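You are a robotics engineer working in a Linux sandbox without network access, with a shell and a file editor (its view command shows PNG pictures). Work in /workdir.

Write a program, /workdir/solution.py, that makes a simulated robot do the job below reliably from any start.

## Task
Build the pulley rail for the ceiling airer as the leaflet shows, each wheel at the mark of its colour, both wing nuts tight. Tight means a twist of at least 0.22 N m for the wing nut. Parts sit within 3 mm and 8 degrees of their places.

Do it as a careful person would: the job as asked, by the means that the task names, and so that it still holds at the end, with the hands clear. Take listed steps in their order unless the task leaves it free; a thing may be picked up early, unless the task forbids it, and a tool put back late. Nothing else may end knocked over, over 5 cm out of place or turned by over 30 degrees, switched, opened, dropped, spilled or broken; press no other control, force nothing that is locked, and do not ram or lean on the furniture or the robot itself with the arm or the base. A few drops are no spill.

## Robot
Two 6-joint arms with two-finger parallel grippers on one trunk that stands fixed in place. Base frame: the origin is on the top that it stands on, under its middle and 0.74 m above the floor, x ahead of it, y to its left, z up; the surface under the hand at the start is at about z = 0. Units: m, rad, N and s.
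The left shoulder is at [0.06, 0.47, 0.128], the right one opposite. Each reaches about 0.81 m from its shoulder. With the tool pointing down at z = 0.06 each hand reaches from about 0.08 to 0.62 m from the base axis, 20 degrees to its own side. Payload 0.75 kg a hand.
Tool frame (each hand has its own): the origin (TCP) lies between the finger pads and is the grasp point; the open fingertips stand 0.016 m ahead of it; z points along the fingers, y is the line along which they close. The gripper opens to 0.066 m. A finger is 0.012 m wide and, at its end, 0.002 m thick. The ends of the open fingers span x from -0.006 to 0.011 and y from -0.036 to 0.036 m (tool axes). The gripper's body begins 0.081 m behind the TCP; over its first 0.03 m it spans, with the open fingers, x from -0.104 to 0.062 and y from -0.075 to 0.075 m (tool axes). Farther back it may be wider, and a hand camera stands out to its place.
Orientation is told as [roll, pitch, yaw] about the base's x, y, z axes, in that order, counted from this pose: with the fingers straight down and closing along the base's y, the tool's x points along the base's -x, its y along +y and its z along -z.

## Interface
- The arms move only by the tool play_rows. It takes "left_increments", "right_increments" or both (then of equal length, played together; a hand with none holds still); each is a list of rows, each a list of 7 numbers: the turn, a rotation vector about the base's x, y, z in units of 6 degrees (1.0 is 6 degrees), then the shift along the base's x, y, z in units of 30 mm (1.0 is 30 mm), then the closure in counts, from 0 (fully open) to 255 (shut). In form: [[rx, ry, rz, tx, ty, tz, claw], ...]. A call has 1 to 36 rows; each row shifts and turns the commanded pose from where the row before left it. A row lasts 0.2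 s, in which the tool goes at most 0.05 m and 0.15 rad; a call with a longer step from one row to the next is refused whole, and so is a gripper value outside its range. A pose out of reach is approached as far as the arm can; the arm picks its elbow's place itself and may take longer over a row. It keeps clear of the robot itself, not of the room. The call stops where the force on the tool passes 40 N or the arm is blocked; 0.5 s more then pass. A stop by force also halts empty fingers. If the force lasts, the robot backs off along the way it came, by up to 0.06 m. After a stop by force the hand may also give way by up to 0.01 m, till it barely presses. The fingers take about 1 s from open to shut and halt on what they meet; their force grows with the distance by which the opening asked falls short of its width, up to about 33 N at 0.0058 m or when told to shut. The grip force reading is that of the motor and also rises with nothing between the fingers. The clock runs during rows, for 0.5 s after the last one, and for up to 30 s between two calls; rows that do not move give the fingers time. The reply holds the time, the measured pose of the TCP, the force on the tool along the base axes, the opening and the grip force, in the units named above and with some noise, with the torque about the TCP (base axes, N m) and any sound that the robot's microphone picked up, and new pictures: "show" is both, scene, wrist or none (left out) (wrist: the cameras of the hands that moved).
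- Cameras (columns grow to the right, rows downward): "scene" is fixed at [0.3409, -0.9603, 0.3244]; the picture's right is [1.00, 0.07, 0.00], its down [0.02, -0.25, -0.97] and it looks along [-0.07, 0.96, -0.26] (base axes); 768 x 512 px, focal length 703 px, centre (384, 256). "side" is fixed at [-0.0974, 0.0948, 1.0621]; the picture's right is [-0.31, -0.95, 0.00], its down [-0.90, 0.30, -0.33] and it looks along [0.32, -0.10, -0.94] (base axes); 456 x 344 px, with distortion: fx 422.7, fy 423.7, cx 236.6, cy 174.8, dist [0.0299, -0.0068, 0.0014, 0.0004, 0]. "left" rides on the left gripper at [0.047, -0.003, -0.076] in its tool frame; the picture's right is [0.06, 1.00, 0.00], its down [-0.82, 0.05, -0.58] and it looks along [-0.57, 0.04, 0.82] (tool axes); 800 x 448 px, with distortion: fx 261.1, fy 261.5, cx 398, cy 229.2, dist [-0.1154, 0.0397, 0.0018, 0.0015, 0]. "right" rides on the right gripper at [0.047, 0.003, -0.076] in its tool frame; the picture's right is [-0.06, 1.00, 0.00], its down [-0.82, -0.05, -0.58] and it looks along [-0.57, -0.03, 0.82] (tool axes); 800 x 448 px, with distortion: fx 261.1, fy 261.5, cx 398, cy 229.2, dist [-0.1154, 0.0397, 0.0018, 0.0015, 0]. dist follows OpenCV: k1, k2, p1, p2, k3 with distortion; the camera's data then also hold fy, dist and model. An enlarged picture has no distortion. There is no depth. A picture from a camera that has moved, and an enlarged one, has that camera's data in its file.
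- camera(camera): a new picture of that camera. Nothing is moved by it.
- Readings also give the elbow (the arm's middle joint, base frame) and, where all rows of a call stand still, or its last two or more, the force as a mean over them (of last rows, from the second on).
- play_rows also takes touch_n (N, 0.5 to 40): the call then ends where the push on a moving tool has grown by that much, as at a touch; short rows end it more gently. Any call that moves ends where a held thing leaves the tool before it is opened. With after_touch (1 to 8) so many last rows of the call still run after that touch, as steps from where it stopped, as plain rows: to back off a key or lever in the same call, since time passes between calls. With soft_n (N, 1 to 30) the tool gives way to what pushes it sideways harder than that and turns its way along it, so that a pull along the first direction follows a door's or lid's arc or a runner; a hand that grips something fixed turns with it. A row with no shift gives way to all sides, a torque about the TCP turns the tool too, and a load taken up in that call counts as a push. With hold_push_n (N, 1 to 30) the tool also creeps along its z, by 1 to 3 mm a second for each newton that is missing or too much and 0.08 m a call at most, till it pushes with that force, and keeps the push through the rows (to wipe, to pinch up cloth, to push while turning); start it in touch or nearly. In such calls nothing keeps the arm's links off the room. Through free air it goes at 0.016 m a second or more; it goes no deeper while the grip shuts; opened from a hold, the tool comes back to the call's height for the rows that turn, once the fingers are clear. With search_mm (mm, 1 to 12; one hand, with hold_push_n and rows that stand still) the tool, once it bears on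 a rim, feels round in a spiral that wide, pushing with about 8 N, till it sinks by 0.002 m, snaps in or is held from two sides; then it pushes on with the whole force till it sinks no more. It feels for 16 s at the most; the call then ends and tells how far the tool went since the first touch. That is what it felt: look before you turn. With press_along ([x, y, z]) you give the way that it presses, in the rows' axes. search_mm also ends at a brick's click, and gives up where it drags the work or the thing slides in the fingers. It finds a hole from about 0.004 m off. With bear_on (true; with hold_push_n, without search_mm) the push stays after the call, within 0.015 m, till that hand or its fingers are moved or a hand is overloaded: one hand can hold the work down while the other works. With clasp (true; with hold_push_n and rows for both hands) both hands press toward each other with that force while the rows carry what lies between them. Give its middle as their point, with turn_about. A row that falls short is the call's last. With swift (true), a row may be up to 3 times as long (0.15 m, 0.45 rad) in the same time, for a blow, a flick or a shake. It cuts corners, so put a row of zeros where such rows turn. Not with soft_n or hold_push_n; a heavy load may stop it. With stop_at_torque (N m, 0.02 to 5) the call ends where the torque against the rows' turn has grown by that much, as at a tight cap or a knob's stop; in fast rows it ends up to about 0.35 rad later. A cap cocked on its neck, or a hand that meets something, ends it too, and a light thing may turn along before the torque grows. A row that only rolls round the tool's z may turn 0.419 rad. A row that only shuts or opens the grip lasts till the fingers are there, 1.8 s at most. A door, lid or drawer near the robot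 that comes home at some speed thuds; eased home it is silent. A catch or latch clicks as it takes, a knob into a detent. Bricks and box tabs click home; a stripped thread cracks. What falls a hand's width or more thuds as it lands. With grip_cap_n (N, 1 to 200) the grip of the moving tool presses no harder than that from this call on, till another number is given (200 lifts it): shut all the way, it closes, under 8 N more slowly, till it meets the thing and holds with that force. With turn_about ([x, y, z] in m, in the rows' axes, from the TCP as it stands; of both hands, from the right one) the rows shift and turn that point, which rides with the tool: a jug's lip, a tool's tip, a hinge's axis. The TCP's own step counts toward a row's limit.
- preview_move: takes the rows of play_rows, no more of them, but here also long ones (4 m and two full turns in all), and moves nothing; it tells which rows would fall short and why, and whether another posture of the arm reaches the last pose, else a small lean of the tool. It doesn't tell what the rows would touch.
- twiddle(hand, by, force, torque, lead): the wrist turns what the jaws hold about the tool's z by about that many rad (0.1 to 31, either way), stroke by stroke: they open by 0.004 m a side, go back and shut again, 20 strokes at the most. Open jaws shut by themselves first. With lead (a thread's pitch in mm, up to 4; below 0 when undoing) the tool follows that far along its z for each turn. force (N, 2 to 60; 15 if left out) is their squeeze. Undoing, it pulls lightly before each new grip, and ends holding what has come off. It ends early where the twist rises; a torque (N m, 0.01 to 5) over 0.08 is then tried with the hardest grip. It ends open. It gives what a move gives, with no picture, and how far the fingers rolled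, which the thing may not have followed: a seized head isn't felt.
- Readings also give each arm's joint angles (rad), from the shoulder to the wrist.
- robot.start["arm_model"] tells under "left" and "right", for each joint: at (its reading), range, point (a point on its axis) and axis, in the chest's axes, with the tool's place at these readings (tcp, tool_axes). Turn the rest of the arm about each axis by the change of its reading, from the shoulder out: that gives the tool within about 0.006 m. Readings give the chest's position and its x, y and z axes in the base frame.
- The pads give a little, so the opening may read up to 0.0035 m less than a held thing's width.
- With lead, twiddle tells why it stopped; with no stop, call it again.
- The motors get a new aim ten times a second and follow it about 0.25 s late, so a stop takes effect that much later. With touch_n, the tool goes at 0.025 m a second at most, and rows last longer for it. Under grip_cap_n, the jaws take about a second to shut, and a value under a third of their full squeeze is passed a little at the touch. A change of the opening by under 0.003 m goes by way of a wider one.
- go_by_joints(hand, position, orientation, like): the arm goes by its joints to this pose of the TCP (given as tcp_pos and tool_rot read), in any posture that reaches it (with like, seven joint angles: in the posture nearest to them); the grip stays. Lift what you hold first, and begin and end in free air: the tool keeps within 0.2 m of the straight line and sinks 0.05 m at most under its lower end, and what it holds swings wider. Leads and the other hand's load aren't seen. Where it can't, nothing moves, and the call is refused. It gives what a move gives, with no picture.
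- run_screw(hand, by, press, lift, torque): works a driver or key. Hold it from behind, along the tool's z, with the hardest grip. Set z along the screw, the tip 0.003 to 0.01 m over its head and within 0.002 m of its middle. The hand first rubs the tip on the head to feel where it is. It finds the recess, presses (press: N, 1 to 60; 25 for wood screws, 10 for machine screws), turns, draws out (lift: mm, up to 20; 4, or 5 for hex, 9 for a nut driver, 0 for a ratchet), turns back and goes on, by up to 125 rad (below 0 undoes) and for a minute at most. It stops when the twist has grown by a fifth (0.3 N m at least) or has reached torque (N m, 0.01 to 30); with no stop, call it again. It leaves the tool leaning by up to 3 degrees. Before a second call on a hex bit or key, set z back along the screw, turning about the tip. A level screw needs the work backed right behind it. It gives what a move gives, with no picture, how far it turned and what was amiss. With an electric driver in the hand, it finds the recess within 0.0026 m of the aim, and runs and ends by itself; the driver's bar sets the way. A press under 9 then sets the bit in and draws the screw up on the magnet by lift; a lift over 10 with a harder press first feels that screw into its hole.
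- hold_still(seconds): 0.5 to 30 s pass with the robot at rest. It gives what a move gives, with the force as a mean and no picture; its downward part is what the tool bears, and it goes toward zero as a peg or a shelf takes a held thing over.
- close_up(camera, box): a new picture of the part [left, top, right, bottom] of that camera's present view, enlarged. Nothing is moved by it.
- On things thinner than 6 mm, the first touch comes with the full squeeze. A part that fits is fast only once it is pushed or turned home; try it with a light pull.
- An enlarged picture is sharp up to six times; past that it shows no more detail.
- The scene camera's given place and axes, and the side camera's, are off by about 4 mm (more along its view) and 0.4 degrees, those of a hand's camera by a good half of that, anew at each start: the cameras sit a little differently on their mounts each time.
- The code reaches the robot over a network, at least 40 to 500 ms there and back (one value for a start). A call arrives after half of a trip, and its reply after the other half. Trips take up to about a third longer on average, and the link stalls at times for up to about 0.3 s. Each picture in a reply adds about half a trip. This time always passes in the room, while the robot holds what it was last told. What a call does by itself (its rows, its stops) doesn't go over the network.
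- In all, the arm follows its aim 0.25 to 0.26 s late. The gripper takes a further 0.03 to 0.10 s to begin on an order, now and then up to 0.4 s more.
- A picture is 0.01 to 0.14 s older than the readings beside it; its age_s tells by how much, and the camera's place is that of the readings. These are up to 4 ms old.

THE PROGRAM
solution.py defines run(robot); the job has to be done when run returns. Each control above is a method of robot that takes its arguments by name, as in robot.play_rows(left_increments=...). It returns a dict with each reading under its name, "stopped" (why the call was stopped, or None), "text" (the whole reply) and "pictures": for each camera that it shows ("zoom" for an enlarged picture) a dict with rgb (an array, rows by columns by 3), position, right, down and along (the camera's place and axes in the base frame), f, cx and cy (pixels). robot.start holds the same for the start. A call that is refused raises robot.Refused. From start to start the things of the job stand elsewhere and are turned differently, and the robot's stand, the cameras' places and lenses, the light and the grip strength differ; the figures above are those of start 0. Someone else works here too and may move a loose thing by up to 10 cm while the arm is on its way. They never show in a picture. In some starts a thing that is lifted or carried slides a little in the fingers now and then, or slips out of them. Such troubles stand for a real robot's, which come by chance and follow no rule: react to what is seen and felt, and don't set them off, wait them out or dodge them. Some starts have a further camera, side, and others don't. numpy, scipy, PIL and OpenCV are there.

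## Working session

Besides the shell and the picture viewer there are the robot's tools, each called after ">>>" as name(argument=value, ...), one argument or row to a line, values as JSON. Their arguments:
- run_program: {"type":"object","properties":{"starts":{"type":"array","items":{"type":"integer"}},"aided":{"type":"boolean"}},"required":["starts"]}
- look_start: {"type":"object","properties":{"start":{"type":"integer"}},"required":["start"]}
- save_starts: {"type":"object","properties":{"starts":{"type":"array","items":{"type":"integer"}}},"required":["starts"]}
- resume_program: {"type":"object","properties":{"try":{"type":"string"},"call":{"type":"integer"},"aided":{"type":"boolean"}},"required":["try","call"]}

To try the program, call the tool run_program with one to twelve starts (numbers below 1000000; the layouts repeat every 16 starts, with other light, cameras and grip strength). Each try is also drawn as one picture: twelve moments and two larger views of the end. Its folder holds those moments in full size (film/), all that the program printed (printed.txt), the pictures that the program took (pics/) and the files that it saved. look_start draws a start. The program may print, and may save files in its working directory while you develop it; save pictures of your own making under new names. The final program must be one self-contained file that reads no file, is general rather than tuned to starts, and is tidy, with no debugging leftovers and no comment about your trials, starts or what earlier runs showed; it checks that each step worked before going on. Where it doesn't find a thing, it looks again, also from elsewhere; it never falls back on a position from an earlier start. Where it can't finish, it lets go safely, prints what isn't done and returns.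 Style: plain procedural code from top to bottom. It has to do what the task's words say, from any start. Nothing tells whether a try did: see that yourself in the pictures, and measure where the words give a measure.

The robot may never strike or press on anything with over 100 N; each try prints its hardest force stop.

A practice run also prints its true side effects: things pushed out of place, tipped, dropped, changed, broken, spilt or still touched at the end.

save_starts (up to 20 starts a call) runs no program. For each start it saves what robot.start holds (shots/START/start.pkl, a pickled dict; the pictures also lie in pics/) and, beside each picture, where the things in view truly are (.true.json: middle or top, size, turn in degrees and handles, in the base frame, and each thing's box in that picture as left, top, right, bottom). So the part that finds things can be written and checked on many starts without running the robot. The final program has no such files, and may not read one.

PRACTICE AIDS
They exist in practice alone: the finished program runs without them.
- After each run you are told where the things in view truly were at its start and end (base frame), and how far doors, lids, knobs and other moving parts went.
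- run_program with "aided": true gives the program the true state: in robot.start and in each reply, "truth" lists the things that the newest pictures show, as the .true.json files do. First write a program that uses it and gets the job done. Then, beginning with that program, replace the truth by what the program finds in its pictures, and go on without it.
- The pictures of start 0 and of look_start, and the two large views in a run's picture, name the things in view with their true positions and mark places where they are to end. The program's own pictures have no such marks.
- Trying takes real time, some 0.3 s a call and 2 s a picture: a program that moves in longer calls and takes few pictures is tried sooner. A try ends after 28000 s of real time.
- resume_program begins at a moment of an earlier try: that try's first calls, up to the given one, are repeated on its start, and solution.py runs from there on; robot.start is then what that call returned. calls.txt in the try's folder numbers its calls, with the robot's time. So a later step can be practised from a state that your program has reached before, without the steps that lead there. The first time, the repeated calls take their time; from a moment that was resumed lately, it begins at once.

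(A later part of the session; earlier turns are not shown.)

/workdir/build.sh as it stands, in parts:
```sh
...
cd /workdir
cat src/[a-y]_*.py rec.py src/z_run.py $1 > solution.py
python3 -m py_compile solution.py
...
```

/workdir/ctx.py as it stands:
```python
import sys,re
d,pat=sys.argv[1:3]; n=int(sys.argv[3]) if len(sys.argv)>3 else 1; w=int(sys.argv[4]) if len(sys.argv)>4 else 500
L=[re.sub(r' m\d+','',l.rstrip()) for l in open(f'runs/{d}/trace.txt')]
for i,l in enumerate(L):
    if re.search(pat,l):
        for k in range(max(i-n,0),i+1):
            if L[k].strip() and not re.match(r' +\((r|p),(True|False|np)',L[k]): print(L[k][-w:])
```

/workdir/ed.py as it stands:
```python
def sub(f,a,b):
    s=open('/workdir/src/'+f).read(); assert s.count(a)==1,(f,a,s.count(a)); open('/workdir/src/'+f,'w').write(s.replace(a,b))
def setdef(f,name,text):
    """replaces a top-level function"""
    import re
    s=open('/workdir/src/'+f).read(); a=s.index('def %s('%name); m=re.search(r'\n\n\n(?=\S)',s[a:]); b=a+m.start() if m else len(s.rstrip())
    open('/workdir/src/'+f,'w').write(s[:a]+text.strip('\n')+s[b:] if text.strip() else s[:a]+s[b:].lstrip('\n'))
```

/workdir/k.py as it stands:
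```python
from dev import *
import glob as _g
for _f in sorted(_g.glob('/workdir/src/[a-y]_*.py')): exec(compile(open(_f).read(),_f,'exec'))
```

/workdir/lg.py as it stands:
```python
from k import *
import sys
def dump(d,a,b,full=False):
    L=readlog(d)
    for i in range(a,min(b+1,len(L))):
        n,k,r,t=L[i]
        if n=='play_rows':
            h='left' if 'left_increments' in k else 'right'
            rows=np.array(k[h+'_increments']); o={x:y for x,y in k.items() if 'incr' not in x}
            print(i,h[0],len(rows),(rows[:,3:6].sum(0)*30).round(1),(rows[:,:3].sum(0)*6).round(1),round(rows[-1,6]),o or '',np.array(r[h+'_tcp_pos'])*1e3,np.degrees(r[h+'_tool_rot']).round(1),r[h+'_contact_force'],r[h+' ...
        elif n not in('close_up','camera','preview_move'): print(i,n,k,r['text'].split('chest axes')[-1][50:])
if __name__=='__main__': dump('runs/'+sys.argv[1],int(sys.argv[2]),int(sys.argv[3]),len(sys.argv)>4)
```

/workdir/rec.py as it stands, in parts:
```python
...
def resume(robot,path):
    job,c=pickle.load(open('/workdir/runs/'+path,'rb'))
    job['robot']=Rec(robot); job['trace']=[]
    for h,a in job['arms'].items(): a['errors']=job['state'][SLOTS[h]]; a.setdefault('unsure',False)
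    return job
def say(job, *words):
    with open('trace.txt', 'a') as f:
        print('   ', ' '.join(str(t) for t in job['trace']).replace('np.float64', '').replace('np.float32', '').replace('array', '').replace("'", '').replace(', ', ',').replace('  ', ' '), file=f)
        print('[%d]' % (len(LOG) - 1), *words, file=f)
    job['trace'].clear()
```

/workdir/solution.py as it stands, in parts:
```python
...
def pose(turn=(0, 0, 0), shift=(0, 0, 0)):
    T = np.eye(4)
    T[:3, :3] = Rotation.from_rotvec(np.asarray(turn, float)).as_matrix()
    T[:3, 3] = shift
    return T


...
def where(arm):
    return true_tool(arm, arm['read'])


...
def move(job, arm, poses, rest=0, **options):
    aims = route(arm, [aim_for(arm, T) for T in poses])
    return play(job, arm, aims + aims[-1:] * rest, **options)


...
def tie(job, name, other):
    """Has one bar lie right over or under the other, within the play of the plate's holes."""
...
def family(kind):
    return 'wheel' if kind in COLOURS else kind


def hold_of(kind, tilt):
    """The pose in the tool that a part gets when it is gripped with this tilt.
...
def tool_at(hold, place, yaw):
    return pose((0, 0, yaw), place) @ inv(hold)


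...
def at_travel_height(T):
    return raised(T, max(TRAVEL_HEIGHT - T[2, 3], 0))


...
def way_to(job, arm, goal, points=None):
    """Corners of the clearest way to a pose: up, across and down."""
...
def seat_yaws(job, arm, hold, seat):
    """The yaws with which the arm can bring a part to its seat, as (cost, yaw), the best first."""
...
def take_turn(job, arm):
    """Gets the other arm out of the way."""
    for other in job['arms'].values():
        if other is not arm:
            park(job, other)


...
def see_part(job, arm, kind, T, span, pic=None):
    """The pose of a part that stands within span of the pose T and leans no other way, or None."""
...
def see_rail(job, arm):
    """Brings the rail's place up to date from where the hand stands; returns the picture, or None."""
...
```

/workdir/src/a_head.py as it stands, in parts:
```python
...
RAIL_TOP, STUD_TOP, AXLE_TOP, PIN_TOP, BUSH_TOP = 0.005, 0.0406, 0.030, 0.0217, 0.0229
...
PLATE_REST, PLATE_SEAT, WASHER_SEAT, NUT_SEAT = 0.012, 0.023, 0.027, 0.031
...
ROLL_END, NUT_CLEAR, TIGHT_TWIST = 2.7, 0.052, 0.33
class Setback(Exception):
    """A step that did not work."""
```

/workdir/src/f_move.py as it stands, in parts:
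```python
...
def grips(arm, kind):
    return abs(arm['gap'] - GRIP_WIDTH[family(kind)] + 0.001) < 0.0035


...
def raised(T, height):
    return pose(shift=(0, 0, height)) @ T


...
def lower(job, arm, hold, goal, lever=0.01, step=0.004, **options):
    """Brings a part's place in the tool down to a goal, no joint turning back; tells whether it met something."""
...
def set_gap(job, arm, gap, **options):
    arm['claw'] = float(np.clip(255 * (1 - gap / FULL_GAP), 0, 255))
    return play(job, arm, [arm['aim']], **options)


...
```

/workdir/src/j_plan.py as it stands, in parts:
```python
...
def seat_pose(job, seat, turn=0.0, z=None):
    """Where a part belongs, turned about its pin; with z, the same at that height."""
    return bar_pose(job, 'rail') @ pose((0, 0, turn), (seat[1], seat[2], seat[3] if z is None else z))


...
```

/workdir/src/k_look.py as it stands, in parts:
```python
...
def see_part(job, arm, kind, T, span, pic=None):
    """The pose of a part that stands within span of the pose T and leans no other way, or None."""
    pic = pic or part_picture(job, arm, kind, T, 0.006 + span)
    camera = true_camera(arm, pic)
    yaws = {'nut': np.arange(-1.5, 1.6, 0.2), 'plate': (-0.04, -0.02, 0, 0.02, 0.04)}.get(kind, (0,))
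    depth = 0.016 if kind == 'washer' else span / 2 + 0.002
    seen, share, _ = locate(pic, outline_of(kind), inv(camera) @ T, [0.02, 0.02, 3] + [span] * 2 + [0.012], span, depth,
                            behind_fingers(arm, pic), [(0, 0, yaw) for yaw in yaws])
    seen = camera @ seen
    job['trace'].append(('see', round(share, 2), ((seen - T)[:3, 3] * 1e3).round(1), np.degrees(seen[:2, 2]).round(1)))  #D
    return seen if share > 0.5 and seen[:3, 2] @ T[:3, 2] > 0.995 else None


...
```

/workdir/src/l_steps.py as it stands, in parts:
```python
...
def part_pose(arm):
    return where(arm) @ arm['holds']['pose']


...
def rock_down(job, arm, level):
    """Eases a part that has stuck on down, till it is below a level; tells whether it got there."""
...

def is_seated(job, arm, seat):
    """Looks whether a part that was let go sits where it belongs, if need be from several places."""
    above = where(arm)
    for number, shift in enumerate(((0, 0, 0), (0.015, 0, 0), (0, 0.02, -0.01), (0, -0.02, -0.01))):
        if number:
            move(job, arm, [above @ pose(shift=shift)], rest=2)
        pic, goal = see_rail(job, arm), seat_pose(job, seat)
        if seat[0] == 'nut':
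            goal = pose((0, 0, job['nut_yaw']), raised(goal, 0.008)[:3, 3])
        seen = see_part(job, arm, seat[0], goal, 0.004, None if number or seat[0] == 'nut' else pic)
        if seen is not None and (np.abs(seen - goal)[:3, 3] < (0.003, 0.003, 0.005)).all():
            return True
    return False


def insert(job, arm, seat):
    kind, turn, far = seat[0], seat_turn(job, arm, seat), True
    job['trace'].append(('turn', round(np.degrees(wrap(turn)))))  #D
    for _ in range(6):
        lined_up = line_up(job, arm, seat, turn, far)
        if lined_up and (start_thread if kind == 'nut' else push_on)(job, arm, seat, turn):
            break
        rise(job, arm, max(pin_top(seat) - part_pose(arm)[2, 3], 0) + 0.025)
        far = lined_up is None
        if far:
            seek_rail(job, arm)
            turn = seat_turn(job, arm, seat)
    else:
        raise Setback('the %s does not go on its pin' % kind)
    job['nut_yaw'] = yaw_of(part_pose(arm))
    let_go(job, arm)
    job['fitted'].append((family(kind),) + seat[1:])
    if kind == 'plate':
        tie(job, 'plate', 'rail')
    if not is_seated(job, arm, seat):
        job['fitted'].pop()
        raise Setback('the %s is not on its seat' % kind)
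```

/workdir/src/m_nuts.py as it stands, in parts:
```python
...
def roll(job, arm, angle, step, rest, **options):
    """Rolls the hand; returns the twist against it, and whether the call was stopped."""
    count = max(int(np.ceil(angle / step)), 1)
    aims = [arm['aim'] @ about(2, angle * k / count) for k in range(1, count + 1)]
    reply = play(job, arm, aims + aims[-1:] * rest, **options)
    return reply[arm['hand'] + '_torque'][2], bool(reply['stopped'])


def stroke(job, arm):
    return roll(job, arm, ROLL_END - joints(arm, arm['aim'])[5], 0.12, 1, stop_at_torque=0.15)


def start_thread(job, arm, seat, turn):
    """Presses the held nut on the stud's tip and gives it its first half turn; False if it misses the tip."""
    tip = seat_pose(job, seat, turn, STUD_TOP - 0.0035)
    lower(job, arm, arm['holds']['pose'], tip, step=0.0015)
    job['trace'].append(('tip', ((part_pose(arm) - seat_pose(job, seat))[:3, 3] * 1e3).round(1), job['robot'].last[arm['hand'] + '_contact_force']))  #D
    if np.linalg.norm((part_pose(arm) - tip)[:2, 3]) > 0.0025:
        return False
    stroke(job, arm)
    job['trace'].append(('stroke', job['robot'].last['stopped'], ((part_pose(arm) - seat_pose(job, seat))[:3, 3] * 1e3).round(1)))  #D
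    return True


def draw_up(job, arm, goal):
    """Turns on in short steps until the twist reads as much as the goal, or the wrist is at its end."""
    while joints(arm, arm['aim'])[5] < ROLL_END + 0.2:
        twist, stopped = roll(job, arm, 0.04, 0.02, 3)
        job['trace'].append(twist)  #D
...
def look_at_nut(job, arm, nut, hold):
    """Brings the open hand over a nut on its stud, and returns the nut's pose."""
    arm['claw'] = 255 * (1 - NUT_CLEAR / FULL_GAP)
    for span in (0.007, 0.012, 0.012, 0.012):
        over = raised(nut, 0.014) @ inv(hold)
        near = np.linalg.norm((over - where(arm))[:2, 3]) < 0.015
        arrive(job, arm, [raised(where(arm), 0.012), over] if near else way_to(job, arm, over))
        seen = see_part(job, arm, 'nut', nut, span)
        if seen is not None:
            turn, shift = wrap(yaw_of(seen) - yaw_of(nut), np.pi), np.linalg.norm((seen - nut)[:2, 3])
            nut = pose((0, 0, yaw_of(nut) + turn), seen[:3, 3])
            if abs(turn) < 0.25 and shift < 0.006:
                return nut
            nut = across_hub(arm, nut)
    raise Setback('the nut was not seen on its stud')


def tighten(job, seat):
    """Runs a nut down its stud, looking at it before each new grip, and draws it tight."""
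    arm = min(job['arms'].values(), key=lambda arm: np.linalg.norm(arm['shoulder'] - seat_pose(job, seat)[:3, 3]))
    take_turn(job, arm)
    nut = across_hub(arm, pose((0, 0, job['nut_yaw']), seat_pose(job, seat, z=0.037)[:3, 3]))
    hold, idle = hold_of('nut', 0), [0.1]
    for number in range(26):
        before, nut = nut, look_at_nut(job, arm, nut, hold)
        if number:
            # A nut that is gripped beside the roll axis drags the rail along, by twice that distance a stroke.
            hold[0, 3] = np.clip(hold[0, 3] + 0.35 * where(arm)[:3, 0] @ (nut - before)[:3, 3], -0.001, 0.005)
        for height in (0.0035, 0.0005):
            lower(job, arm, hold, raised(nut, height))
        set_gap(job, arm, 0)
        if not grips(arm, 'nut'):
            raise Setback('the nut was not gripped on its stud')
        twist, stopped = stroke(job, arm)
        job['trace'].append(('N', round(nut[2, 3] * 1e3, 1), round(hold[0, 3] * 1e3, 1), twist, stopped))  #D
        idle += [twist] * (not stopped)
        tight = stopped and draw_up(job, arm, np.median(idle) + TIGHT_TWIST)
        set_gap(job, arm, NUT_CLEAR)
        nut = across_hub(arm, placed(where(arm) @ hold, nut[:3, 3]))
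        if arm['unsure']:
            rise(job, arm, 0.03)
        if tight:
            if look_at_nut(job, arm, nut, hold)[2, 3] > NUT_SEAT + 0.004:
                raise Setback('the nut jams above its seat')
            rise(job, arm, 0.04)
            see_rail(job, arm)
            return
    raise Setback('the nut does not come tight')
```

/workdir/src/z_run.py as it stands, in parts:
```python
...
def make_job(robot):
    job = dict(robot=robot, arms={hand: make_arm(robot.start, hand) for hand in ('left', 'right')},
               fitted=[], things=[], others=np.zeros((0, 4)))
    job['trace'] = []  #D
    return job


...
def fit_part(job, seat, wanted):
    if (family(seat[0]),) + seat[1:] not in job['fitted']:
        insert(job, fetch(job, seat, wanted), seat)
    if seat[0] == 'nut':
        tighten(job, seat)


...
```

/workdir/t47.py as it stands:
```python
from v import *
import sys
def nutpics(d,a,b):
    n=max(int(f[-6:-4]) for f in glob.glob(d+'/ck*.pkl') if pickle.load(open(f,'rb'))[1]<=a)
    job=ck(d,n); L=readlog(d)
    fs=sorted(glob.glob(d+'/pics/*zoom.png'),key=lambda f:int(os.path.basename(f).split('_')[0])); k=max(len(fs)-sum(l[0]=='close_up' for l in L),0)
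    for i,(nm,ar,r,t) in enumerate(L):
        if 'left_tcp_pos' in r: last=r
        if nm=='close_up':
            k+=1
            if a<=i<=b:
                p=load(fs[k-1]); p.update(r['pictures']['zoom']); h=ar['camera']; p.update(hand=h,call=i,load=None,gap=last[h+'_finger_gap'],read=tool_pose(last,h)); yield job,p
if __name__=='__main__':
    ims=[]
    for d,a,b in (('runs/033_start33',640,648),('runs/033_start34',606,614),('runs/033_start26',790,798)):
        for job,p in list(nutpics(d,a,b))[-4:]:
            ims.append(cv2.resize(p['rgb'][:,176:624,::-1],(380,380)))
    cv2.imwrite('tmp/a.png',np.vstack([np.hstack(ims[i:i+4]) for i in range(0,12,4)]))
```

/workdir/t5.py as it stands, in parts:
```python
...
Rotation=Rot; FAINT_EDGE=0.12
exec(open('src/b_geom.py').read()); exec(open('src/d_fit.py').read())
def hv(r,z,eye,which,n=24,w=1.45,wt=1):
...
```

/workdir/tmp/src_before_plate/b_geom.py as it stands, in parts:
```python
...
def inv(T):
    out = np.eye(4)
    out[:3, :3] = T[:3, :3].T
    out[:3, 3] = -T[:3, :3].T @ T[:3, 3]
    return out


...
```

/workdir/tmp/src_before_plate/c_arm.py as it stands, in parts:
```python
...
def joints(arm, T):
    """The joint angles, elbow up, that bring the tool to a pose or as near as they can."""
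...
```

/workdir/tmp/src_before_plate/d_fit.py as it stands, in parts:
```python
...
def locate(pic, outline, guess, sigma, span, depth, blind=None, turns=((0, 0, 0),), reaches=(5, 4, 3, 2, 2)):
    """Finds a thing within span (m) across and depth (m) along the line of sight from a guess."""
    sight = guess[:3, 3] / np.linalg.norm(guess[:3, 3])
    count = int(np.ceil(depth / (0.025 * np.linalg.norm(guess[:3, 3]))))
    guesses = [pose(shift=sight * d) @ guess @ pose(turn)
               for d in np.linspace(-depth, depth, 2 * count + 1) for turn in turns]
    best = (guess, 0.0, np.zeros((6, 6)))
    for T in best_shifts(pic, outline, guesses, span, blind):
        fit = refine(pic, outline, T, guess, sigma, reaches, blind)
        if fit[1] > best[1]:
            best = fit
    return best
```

```bash
cd /workdir && python3 lg.py 033_start26 236 246; echo; python3 lg.py 033_start33 76 85; echo;  python3 lg.py 033_start29 562 572; echo; python3 lg.py 033_start25 458 467 full; echo; python3 lg.py 033_start30 164 178 full; grep -n -B3 -A1 Setback runs/033_start30/trace.txt | cut -c1-300 | head -12
```

```text
236 r 9 [ -1.2   3.  -30. ] [ 0.5  0.  -0.3] 131 {'touch_n': 8} [150.8 103.2  45.7] [  2.3 -10.2  69.1] [0.6, 1.5, 2.1] 0.08 32.4 
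237 r 4 [-0.3 -1.2 -7.1] [-0.2  0.2 -0.6] 131 {'touch_n': 8} [149.2  98.1  34.1] [ 2.2 -8.8 68.4] [-0.4, -6.5, -0.2] -0.01 32.4 in row 4 (
238 r 4 [ 2.5  0.5 37.1] [ 0.6 -0.2  0.1] 131  [149.8  97.9  57.5] [ 2.  -8.5 68.4] [-0.2, 1.4, -2.4] -0.05 32.4 
239 go_by_joints {'hand': 'right', 'position': [0.15279854166425952, 0.1069371968220275, 0.08196576983826202], 'orientation': [0.048594419896923924, -0.20191829486907253, 1.1942812406274477]} 0]]
240 r 9 [  1.3   0.  -23. ] [-0.4 -0.   0.9] 131  [156.4 103.7  49.3] [  2.4 -10.2  69.4] [1.1, 1.8, 2.1] 0.04 32.4 
241 r 4 [-5.9 -1.6 -7.3] [-0.3  0.3 -0.6] 131 {'touch_n': 8} [150.  102.1  41.5] [ 2.5 -9.8 68.9] [0.7, 0.2, 0.3] 0.09 32.4 
242 r 4 [ 0.5 -0.1 -2.8] [ 0.1 -0.1 -0.3] 131 {'touch_n': 8} [150.2 102.2  40.9] [ 2.4 -9.8 68.6] [0.6, -3.2, 0.9] 0.03 32.4 
243 r 6 [  0.4  -0.1 -18.7] [ 0.2 -0.1 -0.1] 131 {'touch_n': 7} [150.3 103.3  24.1] [ 2.4 -9.9 68.5] [0.2, 1.2, 2.8] 0.07 32.4 
244 r 1 [0. 0. 0.] [0. 0. 0.] 255  [150.5 102.3  18.5] [  2.3 -10.1  68.6] [2.0, 5.6, 3.7] 0.08 20.3 
245 r 1 [0. 0. 0.] [0. 0. 0.] 131  [155.  100.6  18.7] [ 1.9 -9.9 68.4] [0.5, -2.1, 1.3] 0.05 32.6 
246 r 3 [ 6.  -2.  86.2] [ 0.4 -0.4  0.3] 131  [154.1  98.   89.3] [ 1.7 -8.7 68.6] [-1.2, 0.3, -2.9] -0.05 32.6 

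78 r 14 [ 68.4  56.8 -29.3] [ -1.4   2.7 -31. ] 100  [ 368.5 -135.6   73.9] [ 3.1  2.5 10.8] [0.7, 1.0, 2.6] -0.09 40.0 
80 r 9 [ -2.8   0.6 -29. ] [-0.  -0.2  0.4] 149 {'touch_n': 8} [ 366.6 -135.5   45.1] [ 3.1  2.3 11.2] [0.5, 0.1, 2.3] -0.09 28.1 
81 r 4 [-0.8  0.5 -3.8] [-0.  -0.   0.1] 149 {'touch_n': 8} [ 365.9 -135.7   40.7] [ 3.1  2.4 11.2] [0.9, -0.4, 2.7] -0.06 28.1 
82 r 5 [  0.2   0.6 -15.3] [-0.  -0.1 -0.1] 149 {'touch_n': 7} [ 365.5 -135.3   25.9] [ 3.1  2.3 11.2] [-0.2, 0.4, 2.3] -0.04 28.1 
83 r 1 [0. 0. 0.] [0. 0. 0.] 255  [ 365.1 -135.1   24.1] [ 2.9  2.  11.5] [-0.2, 0.3, 0.8] 0.03 0.3 
84 r 1 [0. 0. 0.] [0. 0. 0.] 149  [ 363.9 -136.2   23.7] [ 2.6  2.4 11.5] [-3.0, -2.5, 0.1] -0.08 27.7 
85 r 3 [ 0.2 -2.1 80.7] [0.5 0.  0.4] 149  [ 361.3 -138.    91.9] [ 2.2  3.6 12.1] [0.2, 0.1, -2.7] -0.01 27.7 

563 l 5 [ -2.   -2.5 -12.2] [0.1 0.1 2.1] 54  [302.1  44.2  53.9] [ -3.3   1.  -31. ] [0.4, 0.2, 1.8] -0.08 51.9 
564 l 4 [ 0.2  0.2 -2.7] [-0.1 -0.1  0.1] 54  [302.   44.5  50.9] [ -3.3   1.  -31. ] [0.8, -1.5, 2.0] -0.09 51.9 
565 l 1 [0. 0. 0.] [0. 0. 0.] 255  [301.9  44.9  48. ] [ -3.3   0.8 -31. ] [1.6, -1.0, 2.4] -0.07 16.2 
566 l 28 [0. 0. 0.] [  -5.3   -9.5 -181.8] 255 {'stop_at_torque': 0.15} [301.2  45.1  47.4] [  2.5  -0.6 148. ] [2.6, -0.4, 3.7] 0.09 16.1 
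567 l 1 [0. 0. 0.] [0. 0. 0.] 54  [301.1  45.   47.5] [  2.5  -0.5 147.5] [0.0, 0.2, 0.6] 0.09 51.9 
568 l 34 [ 2.3  1.2 13.2] [  2.4  14.1 179.3] 54  [304.3  44.5  63.6] [ -3.7   1.  -32.9] [0.4, -0.7, 2.1] -0.09 51.9 
570 l 4 [-1.6  0.4 -9.8] [0.3 0.1 7.5] 54  [302.   44.2  54.9] [ -3.4   1.  -25.8] [1.5, -1.1, 2.2] -0.09 51.9 
571 l 4 [ 0.6  0.8 -4.1] [ 0.4 -0.1  0.5] 54  [300.7  46.2  48.7] [ -2.8   1.4 -25. ] [-0.3, 2.2, 1.5] -0.08 51.9 
572 l 1 [0. 0. 0.] [0. 0. 0.] 255  [300.   46.7  47.2] [ -2.7   1.4 -25.1] [-0.3, 1.8, 0.2] -0.09 22.3 

458 r 4 [-0.5 -0.4 -4.2] [-0.2  0.4  0. ] 121 {'touch_n': 8} [ 534.6 -304.8   43.6] [-2.9  0.9 -4.8] [-4.4, -2.7, 11.1] 0.05 34.0 
459 r 10 [ 1.9 -2.2 18.1] [ 1.5  0.3 11.9] 121  [ 535.3 -308.4   53.1] [-1.6  2.1  7.1] [0.7, 1.1, 1.8] -0.03 34.4 
460 r 4 [-1.   3.7 -7. ] [-0.   0.1  0.7] 121 {'touch_n': 8} [ 534.4 -306.2   46.7] [-1.6  2.   7.5] [1.4, 0.0, 2.9] -0.08 34.4 
461 r 4 [-0.2  1.5 -4.1] [-0.1  0.2  0.3] 121 {'touch_n': 8} [ 533.3 -305.6   41.2] [-1.4  2.7  7.8] [-0.9, -1.5, 2.2] -0.1 34.4 
462 r 4 [ 0.9  0.9 -0.1] [-0.  -0.4  0.2] 121 {'touch_n': 8} [ 533.2 -305.6   38.4] [-1.6  2.8  7.9] [-6.7, -3.5, 0.5] -0.11 34.4 
463 r 4 [ 1.1  0.9 -0. ] [ 0.1 -0.4  0.1] 121 {'touch_n': 8} [ 535.2 -304.7   38. ] [-1.5  2.1  7.9] [0.9, -0.7, 0.7] -0.11 34.4 
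464 r 10 [-0.9 -6.1 11.2] [ 0.1  0.6 -1.6] 121  [ 535.  -307.6   52.8] [-1.2  2.2  6.6] [0.3, 0.4, 1.8] -0.04 34.4 
465 r 4 [-0.7  2.9 -6.7] [-0.3  0.   1.2] 121 {'touch_n': 8} [ 532.9 -305.1   44.6] [-1.8  3.   7.6] [-3.1, -2.5, 1.2] -0.1 34.4 
466 r 4 [ 1.4  0.4 -2. ] [ 0.2 -0.6  0.3] 121 {'touch_n': 8} [ 534.7 -304.7   42.3] [-1.7  2.6  8.1] [-2.9, -1.5, 1.4] -0.03 34.4 
467 r 7 [ -0.2   0.2 -22.9] [ 0.2 -0.3  0.1] 121 {'touch_n': 7} [ 534.8 -303.3   31. ] [-1.4  2.2  8.1] [-3.6, -1.2, 0.4] -0.02 34.4 in row 6 (right hand): the force on the tool changed by as much as was asked; the commanded pose now lies on the row's line, as far along as the tool got

164 l 15 [128.9 133.7 -32.6] [-7.1 -4.6 12.6] 100  [453.7 153.2  74.9] [  5.   -7.4 -50.1] [0.3, -1.1, 3.0] 0.06 39.8 
166 l 10 [  2.7   3.6 -33.4] [-0.1  0.1 -0.6] 131 {'touch_n': 8} [457.1 157.2  40.7] [  4.7  -7.4 -50.1] [-0.4, -1.3, 2.0] 0.04 31.7 
167 l 4 [-1.  -0.2 -2.9] [-0.1  0.1 -0.8] 131 {'touch_n': 8} [456.9 158.   36.5] [  4.7  -7.1 -51.1] [2.1, -0.2, 2.3] 0.03 31.7 
168 l 4 [-0.7 -0.9 -0.4] [-0.3  0.2 -0.1] 131 {'touch_n': 8} [456.3 158.2  35.1] [  4.6  -7.1 -51.1] [1.3, -0.9, 1.5] -0.02 31.7 
169 l 4 [-0.2 -1.1  0. ] [-0.3  0.  -0.1] 131 {'touch_n': 8} [456.2 156.4  34.9] [  4.3  -7.5 -51.4] [0.6, -1.3, 1.3] 0.0 31.7 
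170 l 5 [ -0.3   0.3 -13.5] [ 0.   0.1 -0.1] 131 {'touch_n': 7} [455.4 156.2  24.6] [  4.1  -7.7 -51.4] [0.4, -1.1, 2.5] 0.03 31.7 
171 l 4 [ 0.3  0.7 -2.3] [ 0.2  0.1 -0.3] 131 {'touch_n': 7} [454.8 157.3  19.5] [  4.1  -7.1 -51.8] [-1.0, 0.5, 1.9] 0.07 31.7 
172 l 1 [0. 0. 0.] [0. 0. 0.] 255  [455.3 156.9  19.4] [  4.1  -7.3 -51.8] [0.1, -1.8, 3.9] 0.07 12.7 
173 l 6 [ 3.1 -4.1 53.1] [-0.9 -1.1 -0. ] 255  [455.1 156.5  55.1] [  3.9  -6.7 -51.8] [0.0, -1.3, -3.1] 0.03 12.7 
174 l 16 [-133.3 -193.1   -1.8] [  1.8   1.2 -27.5] 255  [351.1  -1.8  76.3] [  4.   -5.7 -74.1] [6.3, -7.9, 0.1] -0.02 0.0 in row 8 (left hand): the held thing left the tool; the commanded pose is now the measured one
175 l 1 [0. 0. 0.] [0. 0. 0.] 209  [353.7   1.2  77.2] [  4.1  -6.1 -73.5] [5.3, -8.6, 0.2] -0.05 12.2 
176 l 3 [ 0.7 -0.1 40.6] [-2.2 -1.6  0.6] 209  [353.2   1.4 112.8] [  4.9  -7.9 -73.2] [0.5, 0.0, -2.7] -0.05 12.2 
177 go_by_joints {'hand': 'left', 'position': [0.3518169526966164, -0.0019145878387789965, 0.11694877848624888], 'orientation': [0.08665443020553198, -0.14335564156215108, -1.2842756594056728]} 0]]
178 l 14 [-69.1  99.5 115.4] [ 1.5  4.6 71.1] 0 {'show': 'wrist'} [284.2  95.2 219.8] [ 4.5 -3.9 -2.4] [1.8, -4.2, 0.6] -0.08 65.7 
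33-    
34-[163] bush [0.453 0.154] left 0.17 315 0.43 
35-    (see,(0.85),([ 2.2,-0.5,-0.1]),([-0.3,-0.1])) 0.9/6/0.2 1.3/2/0.3 1.3/1/0.3 0.7/1/0.5 (at,([-0.3,-0.8, 3.3])) (at,([-1. , 0.5,-1.8])) (gap,0.0127) (turn,11)
36:[174] Setback: the bush slipped out of the fingers
37-    m0 (r,True,[(0.81),(0.44)]) m1 (r,True,((0.82),)) m0 (r,True,((0.83),)) m0 (r,True,((0.78),)) (r,False,None) m0 (r,True,((0.79),)) (r,False,None) (r,False,None) m0 (r,True,((0.75),)) m0 (r,True,[(0.87),(0.43)]) m1 (r,True,((0.83),)) m0 (r,True,((0.92),)) m0 (r,True,((0.89),)) m0 (r,True,((0.8
--
43-    
44-[217] bush [0.394 0.103] left 0 315 1.01 over
45-    (see,(0.27),([-1.1, 2.1,-1.9]),([0.1,0.1]))
46:[219] Setback: the bush is not where it was
47-    m0 (r,True,[(0.81),(0.4)]) m0 (r,True,((0.82),)) m0 (r,True,((0.81),)) m0 (r,True,((0.79),)) (r,False,None) m1 (r,True,((0.78),)) (r,False,None) (r,False,None) m1 (r,True,((0.76),)) m0 (r,True,[(0.86),(0.39)]) m1 (r,True,((0.84),)) m0 (r,True,((0.89),)) m0 (r,True,((0.87),)) m0 (r,True,((0.85
--
```

```bash
cd /workdir && cp -r src tmp/src_033 && cat > e60.py <<'E'
from ed import *
sub('d_fit.py',"""    sight = guess[:3, 3] / np.linalg.norm(guess[:3, 3])
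""","""    pic, sight = dict(pic), guess[:3, 3] / np.linalg.norm(guess[:3, 3])
""")
sub('k_look.py',"np.arange(-1.5, 1.6, 0.2)","np.arange(-1.5, 1.65, 0.1)")
sub('k_look.py',"return seen if share > 0.5 and seen","return seen if share > (0.45 if kind == 'nut' else 0.5) and seen")
sub('m_nuts.py',"count = max(int(np.ceil(angle / step)), 1)","count = max(int(np.ceil(abs(angle) / step)), 1)")
setdef('m_nuts.py','start_thread','''
def start_thread(job, arm, seat, turn):
    """Sinks the held nut over the stud's tip and gives it its first half turn; False if it stays on top of the stud."""
    tip, before = seat_pose(job, seat, turn, STUD_TOP - 0.0035), joints(arm, arm['aim'])[5]
    job['goal'] = seat_pose(job, seat)  #D
    lower(job, arm, arm['holds']['pose'], tip, step=0.0015)
    job['trace'].append(('tip', ((part_pose(arm) - seat_pose(job, seat))[:3, 3] * 1e3).round(1), job['robot'].last[arm['hand'] + '_contact_force']))  #D
    if not rock_down(job, arm, STUD_TOP) or np.linalg.norm((part_pose(arm) - tip)[:2, 3]) > 0.0025:
        return False
    stroke(job, arm)
    job['trace'].append(('stroke', job['robot'].last['stopped'], ((part_pose(arm) - seat_pose(job, seat))[:3, 3] * 1e3).round(1)))  #D
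    if part_pose(arm)[2, 3] < STUD_TOP - 0.0002:
        return True
    roll(job, arm, before - joints(arm, arm['aim'])[5], 0.12, 1)
    return False
''')
sub('m_nuts.py',"""    for span in (0.007, 0.012, 0.012, 0.012):
        over = raised(nut, 0.014) @ inv(hold)""","""    for span, height in ((0.007, 0.014), (0.012, 0.014), (0.012, 0.022), (0.012, 0.018), (0.012, 0.028)):
        over = raised(nut, height) @ inv(hold)""")
sub('m_nuts.py',"range(26)","range(30)")
sub('m_nuts.py',"""        if not grips(arm, 'nut'):
            raise Setback('the nut was not gripped on its stud')
""","""        if not grips(arm, 'nut'):
            job['trace'].append(('regrip', arm['gap']))  #D
            set_gap(job, arm, NUT_CLEAR)
            continue
""")
sub('m_nuts.py',"if look_at_nut(job, arm, nut, hold)[2, 3] > NUT_SEAT + 0.004:","if nut[2, 3] > NUT_SEAT + 0.004:")
E
python3 e60.py && grep -h -o '(tip,[^)]*)[^)]*) (stroke,[^)]*))' runs/03[0-3]_*/trace.txt runs/029*/trace.txt | cut -c1-120; grep -h -o '(N,([0-9.]*),([0-9.-]*),[0-9.-]*,True)' runs/033*/trace.txt | tr '\n' ' '
```

```text
(tip,([ 0.3,-0.5, 8.6]),[-0.5,1.8,6.9]) (stroke,None,([0.4,0. ,7.8]))
(tip,([0.8,0. ,8.9]),[0.3,-0.3,10.8]) (stroke,None,([-0.1,-0.2, 8.2]))
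(tip,([0.5,0. ,8.3]),[-1.7,0.0,9.1]) (stroke,None,([ 1.2,-0.4, 7.2]))
(tip,([0.3,0.2,8.5]),[0.2,1.3,8.9]) (stroke,None,([0. ,0.2,8. ]))
(tip,([-0.4, 0.7, 8.9]),[1.3,-0.5,6.4]) (stroke,None,([0.4,0.3,7.8]))
(tip,([-0.1,-0.4, 8.6]),[-1.3,-1.3,11.9]) (stroke,None,([1. ,0.6,5.7]))
(tip,([ 0.7, 0.8,10.4]),[1.4,6.2,10.0]) (stroke,None,([ 7.5, 0.1,10.5]))
(tip,([ 0.2,-0.2, 8.4]),[2.0,4.1,8.5]) (stroke,None,([1. ,1. ,7.7]))
(tip,([ 0.3,-0.1, 8.8]),[2.0,-1.2,9.3]) (stroke,None,([ 0.7,-0. , 7.9]))
(tip,([-0.5, 0.2, 9.1]),[-2.3,-3.7,8.7]) (stroke,None,([0.7,1. ,7.1]))
(tip,([-0.2, 0.5, 8.6]),[0.3,-0.7,9.5]) (stroke,None,([ 1.7,-0.8, 7.5]))
(tip,([-0.1, 0.1, 8.4]),[-0.1,-1.2,8.2]) (stroke,None,([0.4,1.1,8. ]))
(tip,([-0.5, 0.1, 8.7]),[1.1,0.2,10.5]) (stroke,None,([ 1.1,-0.9, 7.6]))
(tip,([-0.2,-0.3, 8.3]),[-0.1,-1.8,12.0]) (stroke,None,([0.5,0.8,7.8]))
(tip,([-1. , 0.5, 8.9]),[-0.3,1.1,8.8]) (stroke,None,([ 0.1,-0.1, 8.1]))
(tip,([ 0. ,-0.6, 8.7]),[-1.2,-1.2,13.7]) (stroke,None,([1. ,0.6,7.9]))
(tip,([-0.2,-0.9,10.9]),[0.2,-0.6,10.4]) (stroke,None,([-4. ,-2.6,10.1]))
(tip,([ 0.2,-0.1, 8.8]),[2.6,-2.3,10.8]) (stroke,None,([ 1.5,-1. , 7.7]))
(tip,([ 0.5,-0. , 8.7]),[-0.2,-0.1,5.3]) (stroke,None,([1.7,1.1,8. ]))
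(tip,([-0.4, 0.8, 8.4]),[-1.1,1.7,7.8]) (stroke,0.13,False,([0.5,0.2,7.6]))
(tip,([-0.7,-0.1, 8.8]),[0.6,-0.1,9.7]) (stroke,0.1,False,([-0.1, 0.5, 8.4]))
(tip,([-0.8, 0.1, 8.8]),[1.1,2.4,3.6]) (stroke,0.08,False,([0.4,2. ,8. ]))
(tip,([ 0.3,-0.2, 8.1]),[0.0,0.4,12.1]) (stroke,0.05,False,([0.6,0.5,7.1]))
(tip,([0.3,0.5,8.3]),[-1.0,0.5,4.2]) (stroke,0.08,False,([ 3.9,-1.5, 7.4]))
(tip,([-0.2, 0.4, 8.4]),[2.4,-0.5,5.8]) (stroke,0.15,False,([1.1,1.5,7.6]))
(tip,([-0.6, 0.2, 8.8]),[0.3,-0.7,11.0]) (stroke,0.12,False,([ 1.7,-1. , 8. ]))
(tip,([-0.5,-0.1, 9. ]),[-0.5,0.1,11.7]) (stroke,0.11,False,([1. ,1.8,8.2]))
(tip,([-0.2, 0.3, 8.5]),[-0.1,0.3,10.9]) (stroke,0.09,False,([ 1.2,-0.4, 7.7]))
(tip,([-0.1,-0.3, 8.4]),[-1.7,-0.3,12.0]) (stroke,0.1,False,([1.2,1.3,7.8]))
(tip,([0.1,0.2,8.5]),[-0.5,0.0,9.2]) (stroke,0.09,False,([ 4.6,-2.4, 7.3]))
(tip,([-0.1,-0.3, 8.3]),[-0.7,0.6,9.0]) (stroke,0.13,False,([1. ,0.6,7.9]))
(tip,([-0.2,-0.2, 8.4]),[-0.6,0.0,12.8]) (stroke,0.18,False,([ 1.9,-1. , 7.2]))
(tip,([1. ,0.6,8. ]),[1.2,-1.0,10.0]) (stroke,0.12,False,([1.4,0.9,6.7]))
(tip,([0.9,0.6,8.5]),[-0.7,-0.3,8.4]) (stroke,0.1,False,([0.2,0.8,7.7]))
(tip,([-0.2,-0. , 8.5]),[0.3,2.1,9.7]) (stroke,0.12,False,([0.4,0.5,7.7]))
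(tip,([0.4,0.2,8.5]),[1.1,2.2,8.8]) (stroke,0.08,False,([1.1,1.2,7.9]))
(tip,([0.2,0.2,8.6]),[-3.4,-1.2,15.6]) (stroke,0.13,False,([0.3,0.3,7. ]))
(tip,([-0. , 0.1, 9.1]),[0.5,1.4,3.2]) (stroke,0.12,False,([ 1.2,-1.2, 8.1]))
(tip,([-1.4, 0.1, 8.6]),[-0.4,-0.4,10.9]) (stroke,0.16,False,([0.1,1.6,6.6]))
(tip,([ 1.9, 0.1,10.6]),[-1.5,0.5,9.0]) (stroke,0.12,False,([-0.2,-0.6, 6.5]))
(tip,([0.5,0.1,9. ]),[1.5,2.3,8.4]) (stroke,0.1,False,([0.3,0.3,8.2]))
(N,(32.5),(2.1),-0.25,True) (N,(32.8),(2.0),-0.19,True) (N,(32.3),(1.6),-0.14,True) (N,(32.0),(2.0),-0.14,True) (N,(32.7),(2.0),0.04,True) (N,(33.1),(2.1),-0.15,True) (N,(32.7),(1.9),-0.14,True) (N,(32.5),(1.9),-0.19,True) (N,(32.8),(2.0),-0.25,True) (N,(32.7),(2.0),-0.13,True) (N,(33.1),(2.1),-0.14,True) (N,(32.3),(2.1),-0.25,True) (N,(32.6),(2.9),-0.19,True) (N,(32.5),(1.2),-0.15,True) (N,(32.7),(2.0),-0.25,True) (N,(32.2),(2.6),-0.21,True) (N,(32.9),(1.6),-0.25,True) 
```

```bash
cd /workdir && cat > t51.py <<'E'
from t47 import *
ims=[]
for d,a,b in (('runs/033_start30',217,219),('runs/033_start31',725,731),('runs/033_start37',452,700)):
    P=[p for job,p in nutpics(d,a,b)]
    print(d,[p['call'] for p in P])
    for p in P[-1:]: ims.append(p['rgb'][:,176:624,::-1])
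cv2.imwrite('tmp/a.png',np.hstack(ims))
E
python3 t51.py; python3 ctx.py 033_start37 'Setback' 1 200 | tail -12; grep -n "^\[.*(nut" runs/033_start37/trace.txt runs/033_start31/trace.txt | sed 's/np.float64//g' | grep -o "^[^ ]*\|('nut'[^)]*)[^)]*)" | head -30
```

```text
runs/033_start30 [219]
runs/033_start31 [731]
runs/033_start37 [474, 499, 524, 549]
[-0. , 0.3])) (rail,((0.89),)) (see,(0.22),([ 1.6,-0.2,-7.5]),([0.2,0.3])) (rail,((0.82),)) (see,(0.19),([ 1. ,-6.1, 3.4]),([-0.2,-0.5])) (rail,((0.87),)) (see,(0.21),([ 3.7,-0.6,-1.4]),([-0.1,-0.1]))
[451] Setback: the nut is not on its seat
    (see,(0.2),([-2.4,-0.6, 9.2]),([-0.1, 0.2]))
[474] Setback: the nut is not where it was
    (see,(0.23),([-2.5,-0.7, 9.2]),([-0.6, 0.3]))
[499] Setback: the nut is not where it was
    (see,(0.25),([-1.8,-1.9,-7.1]),([ 0. ,-0.1]))
[524] Setback: the nut is not where it was
    (see,(0.25),([-1.2,-3.2,-9.7]),([0.1,0. ]))
[549] Setback: the nut is not where it was
```

View /workdir/tmp/a.png

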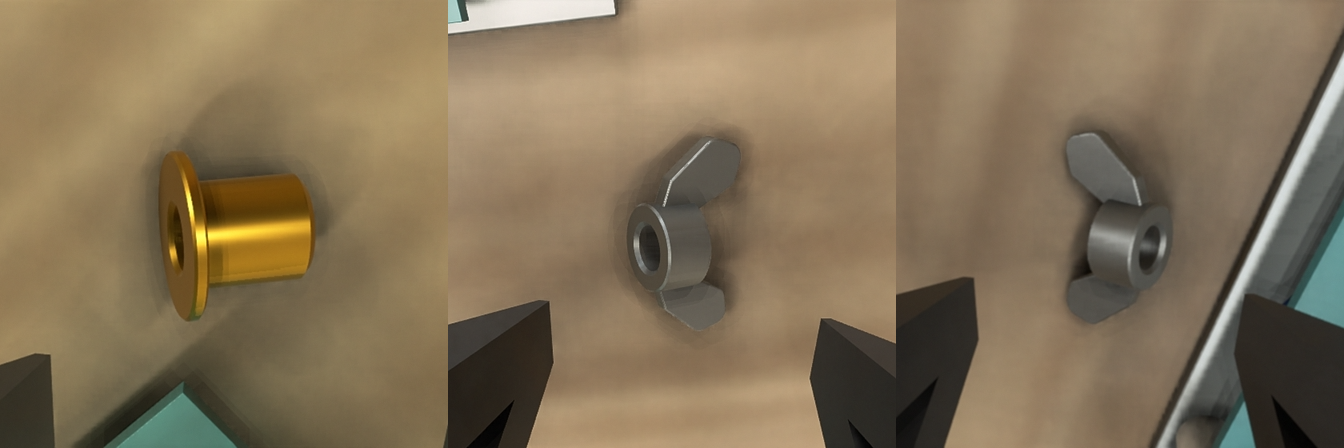

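```bash
cd /workdir && cat > e61.py <<'E'
from ed import *
setdef('l_steps.py','is_seated','''
def is_seated(job, arm, seat):
    """Looks whether a part sits where it belongs, if need be from several places, and notes it as fitted if so."""
    above = where(arm)
    job['fitted'].append((family(seat[0]),) + seat[1:])
    if seat[0] == 'plate':
        tie(job, 'plate', 'rail')
    for number, shift in enumerate(((0, 0, 0), (0.015, 0, 0), (0, 0.02, -0.01), (0, -0.02, -0.01))):
        if number:
            move(job, arm, [above @ pose(shift=shift)], rest=2)
        pic, goal = see_rail(job, arm), seat_pose(job, seat)
        if seat[0] == 'nut':
            goal = pose((0, 0, job['nut_yaw']), raised(goal, 0.008)[:3, 3])
        seen = see_part(job, arm, seat[0], goal, 0.004, None if number or seat[0] == 'nut' else pic)
        if seen is not None and (np.abs(seen - goal)[:3, 3] < (0.003, 0.003, 0.005)).all():
            return True
    job['fitted'].pop()
    return False


def nearest_arm(job, seat):
    return min(job['arms'].values(), key=lambda arm: np.linalg.norm(arm['shoulder'] - seat_pose(job, seat)[:3, 3]))


def has_landed(job, seat):
    """Looks whether a part that was lost from the hand or from sight is on its seat after all."""
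    arm, hold = nearest_arm(job, seat), hold_of(seat[0], 0)
    cost, yaw = seat_yaws(job, arm, hold, seat)[0]
    if cost == np.inf:
        return False
    take_turn(job, arm)
    move(job, arm, way_to(job, arm, at_travel_height(tool_at(hold, seat_pose(job, seat)[:3, 3], yaw))), rest=2)
    return is_seated(job, arm, seat)
''')
sub('l_steps.py',"""    job['fitted'].append((family(kind),) + seat[1:])
    if kind == 'plate':
        tie(job, 'plate', 'rail')
    if not is_seated(job, arm, seat):
        job['fitted'].pop()
""","""    if not is_seated(job, arm, seat):
""")
sub('l_steps.py',"""    job['trace'].append(('turn', round""","""    job['tried'] = seat
    job['trace'].append(('turn', round""")
sub('m_nuts.py',"""    arm = min(job['arms'].values(), key=lambda arm: np.linalg.norm(arm['shoulder'] - seat_pose(job, seat)[:3, 3]))
""","""    arm = nearest_arm(job, seat)
""")
sub('z_run.py',"""    if (family(seat[0]),) + seat[1:] not in job['fitted']:
""","""    if (family(seat[0]),) + seat[1:] not in job['fitted'] and not (job['tried'] == seat and has_landed(job, seat)):
""")
sub('z_run.py',"fitted=[], things=[], others=np.zeros((0, 4)))","fitted=[], things=[], others=np.zeros((0, 4)), tried=None, nut_yaw=0.0)")
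s=open('rec.py').read().replace("job['trace']=[]\n    for h","job['trace']=[]; job.setdefault('tried',None); job.setdefault('nut_yaw',0.0)\n    for h"); open('rec.py','w').write(s)
E
python3 e61.py && ./build.sh && grep -n "tried" solution.py
```

```text
1630:    job['tried'] = seat
1769:    job['robot']=Rec(robot); job['trace']=[]; job.setdefault('tried',None); job.setdefault('nut_yaw',0.0)
1783:               fitted=[], things=[], others=np.zeros((0, 4)), tried=None, nut_yaw=0.0)
1849:    if (family(seat[0]),) + seat[1:] not in job['fitted'] and not (job['tried'] == seat and has_landed(job, seat)):
```

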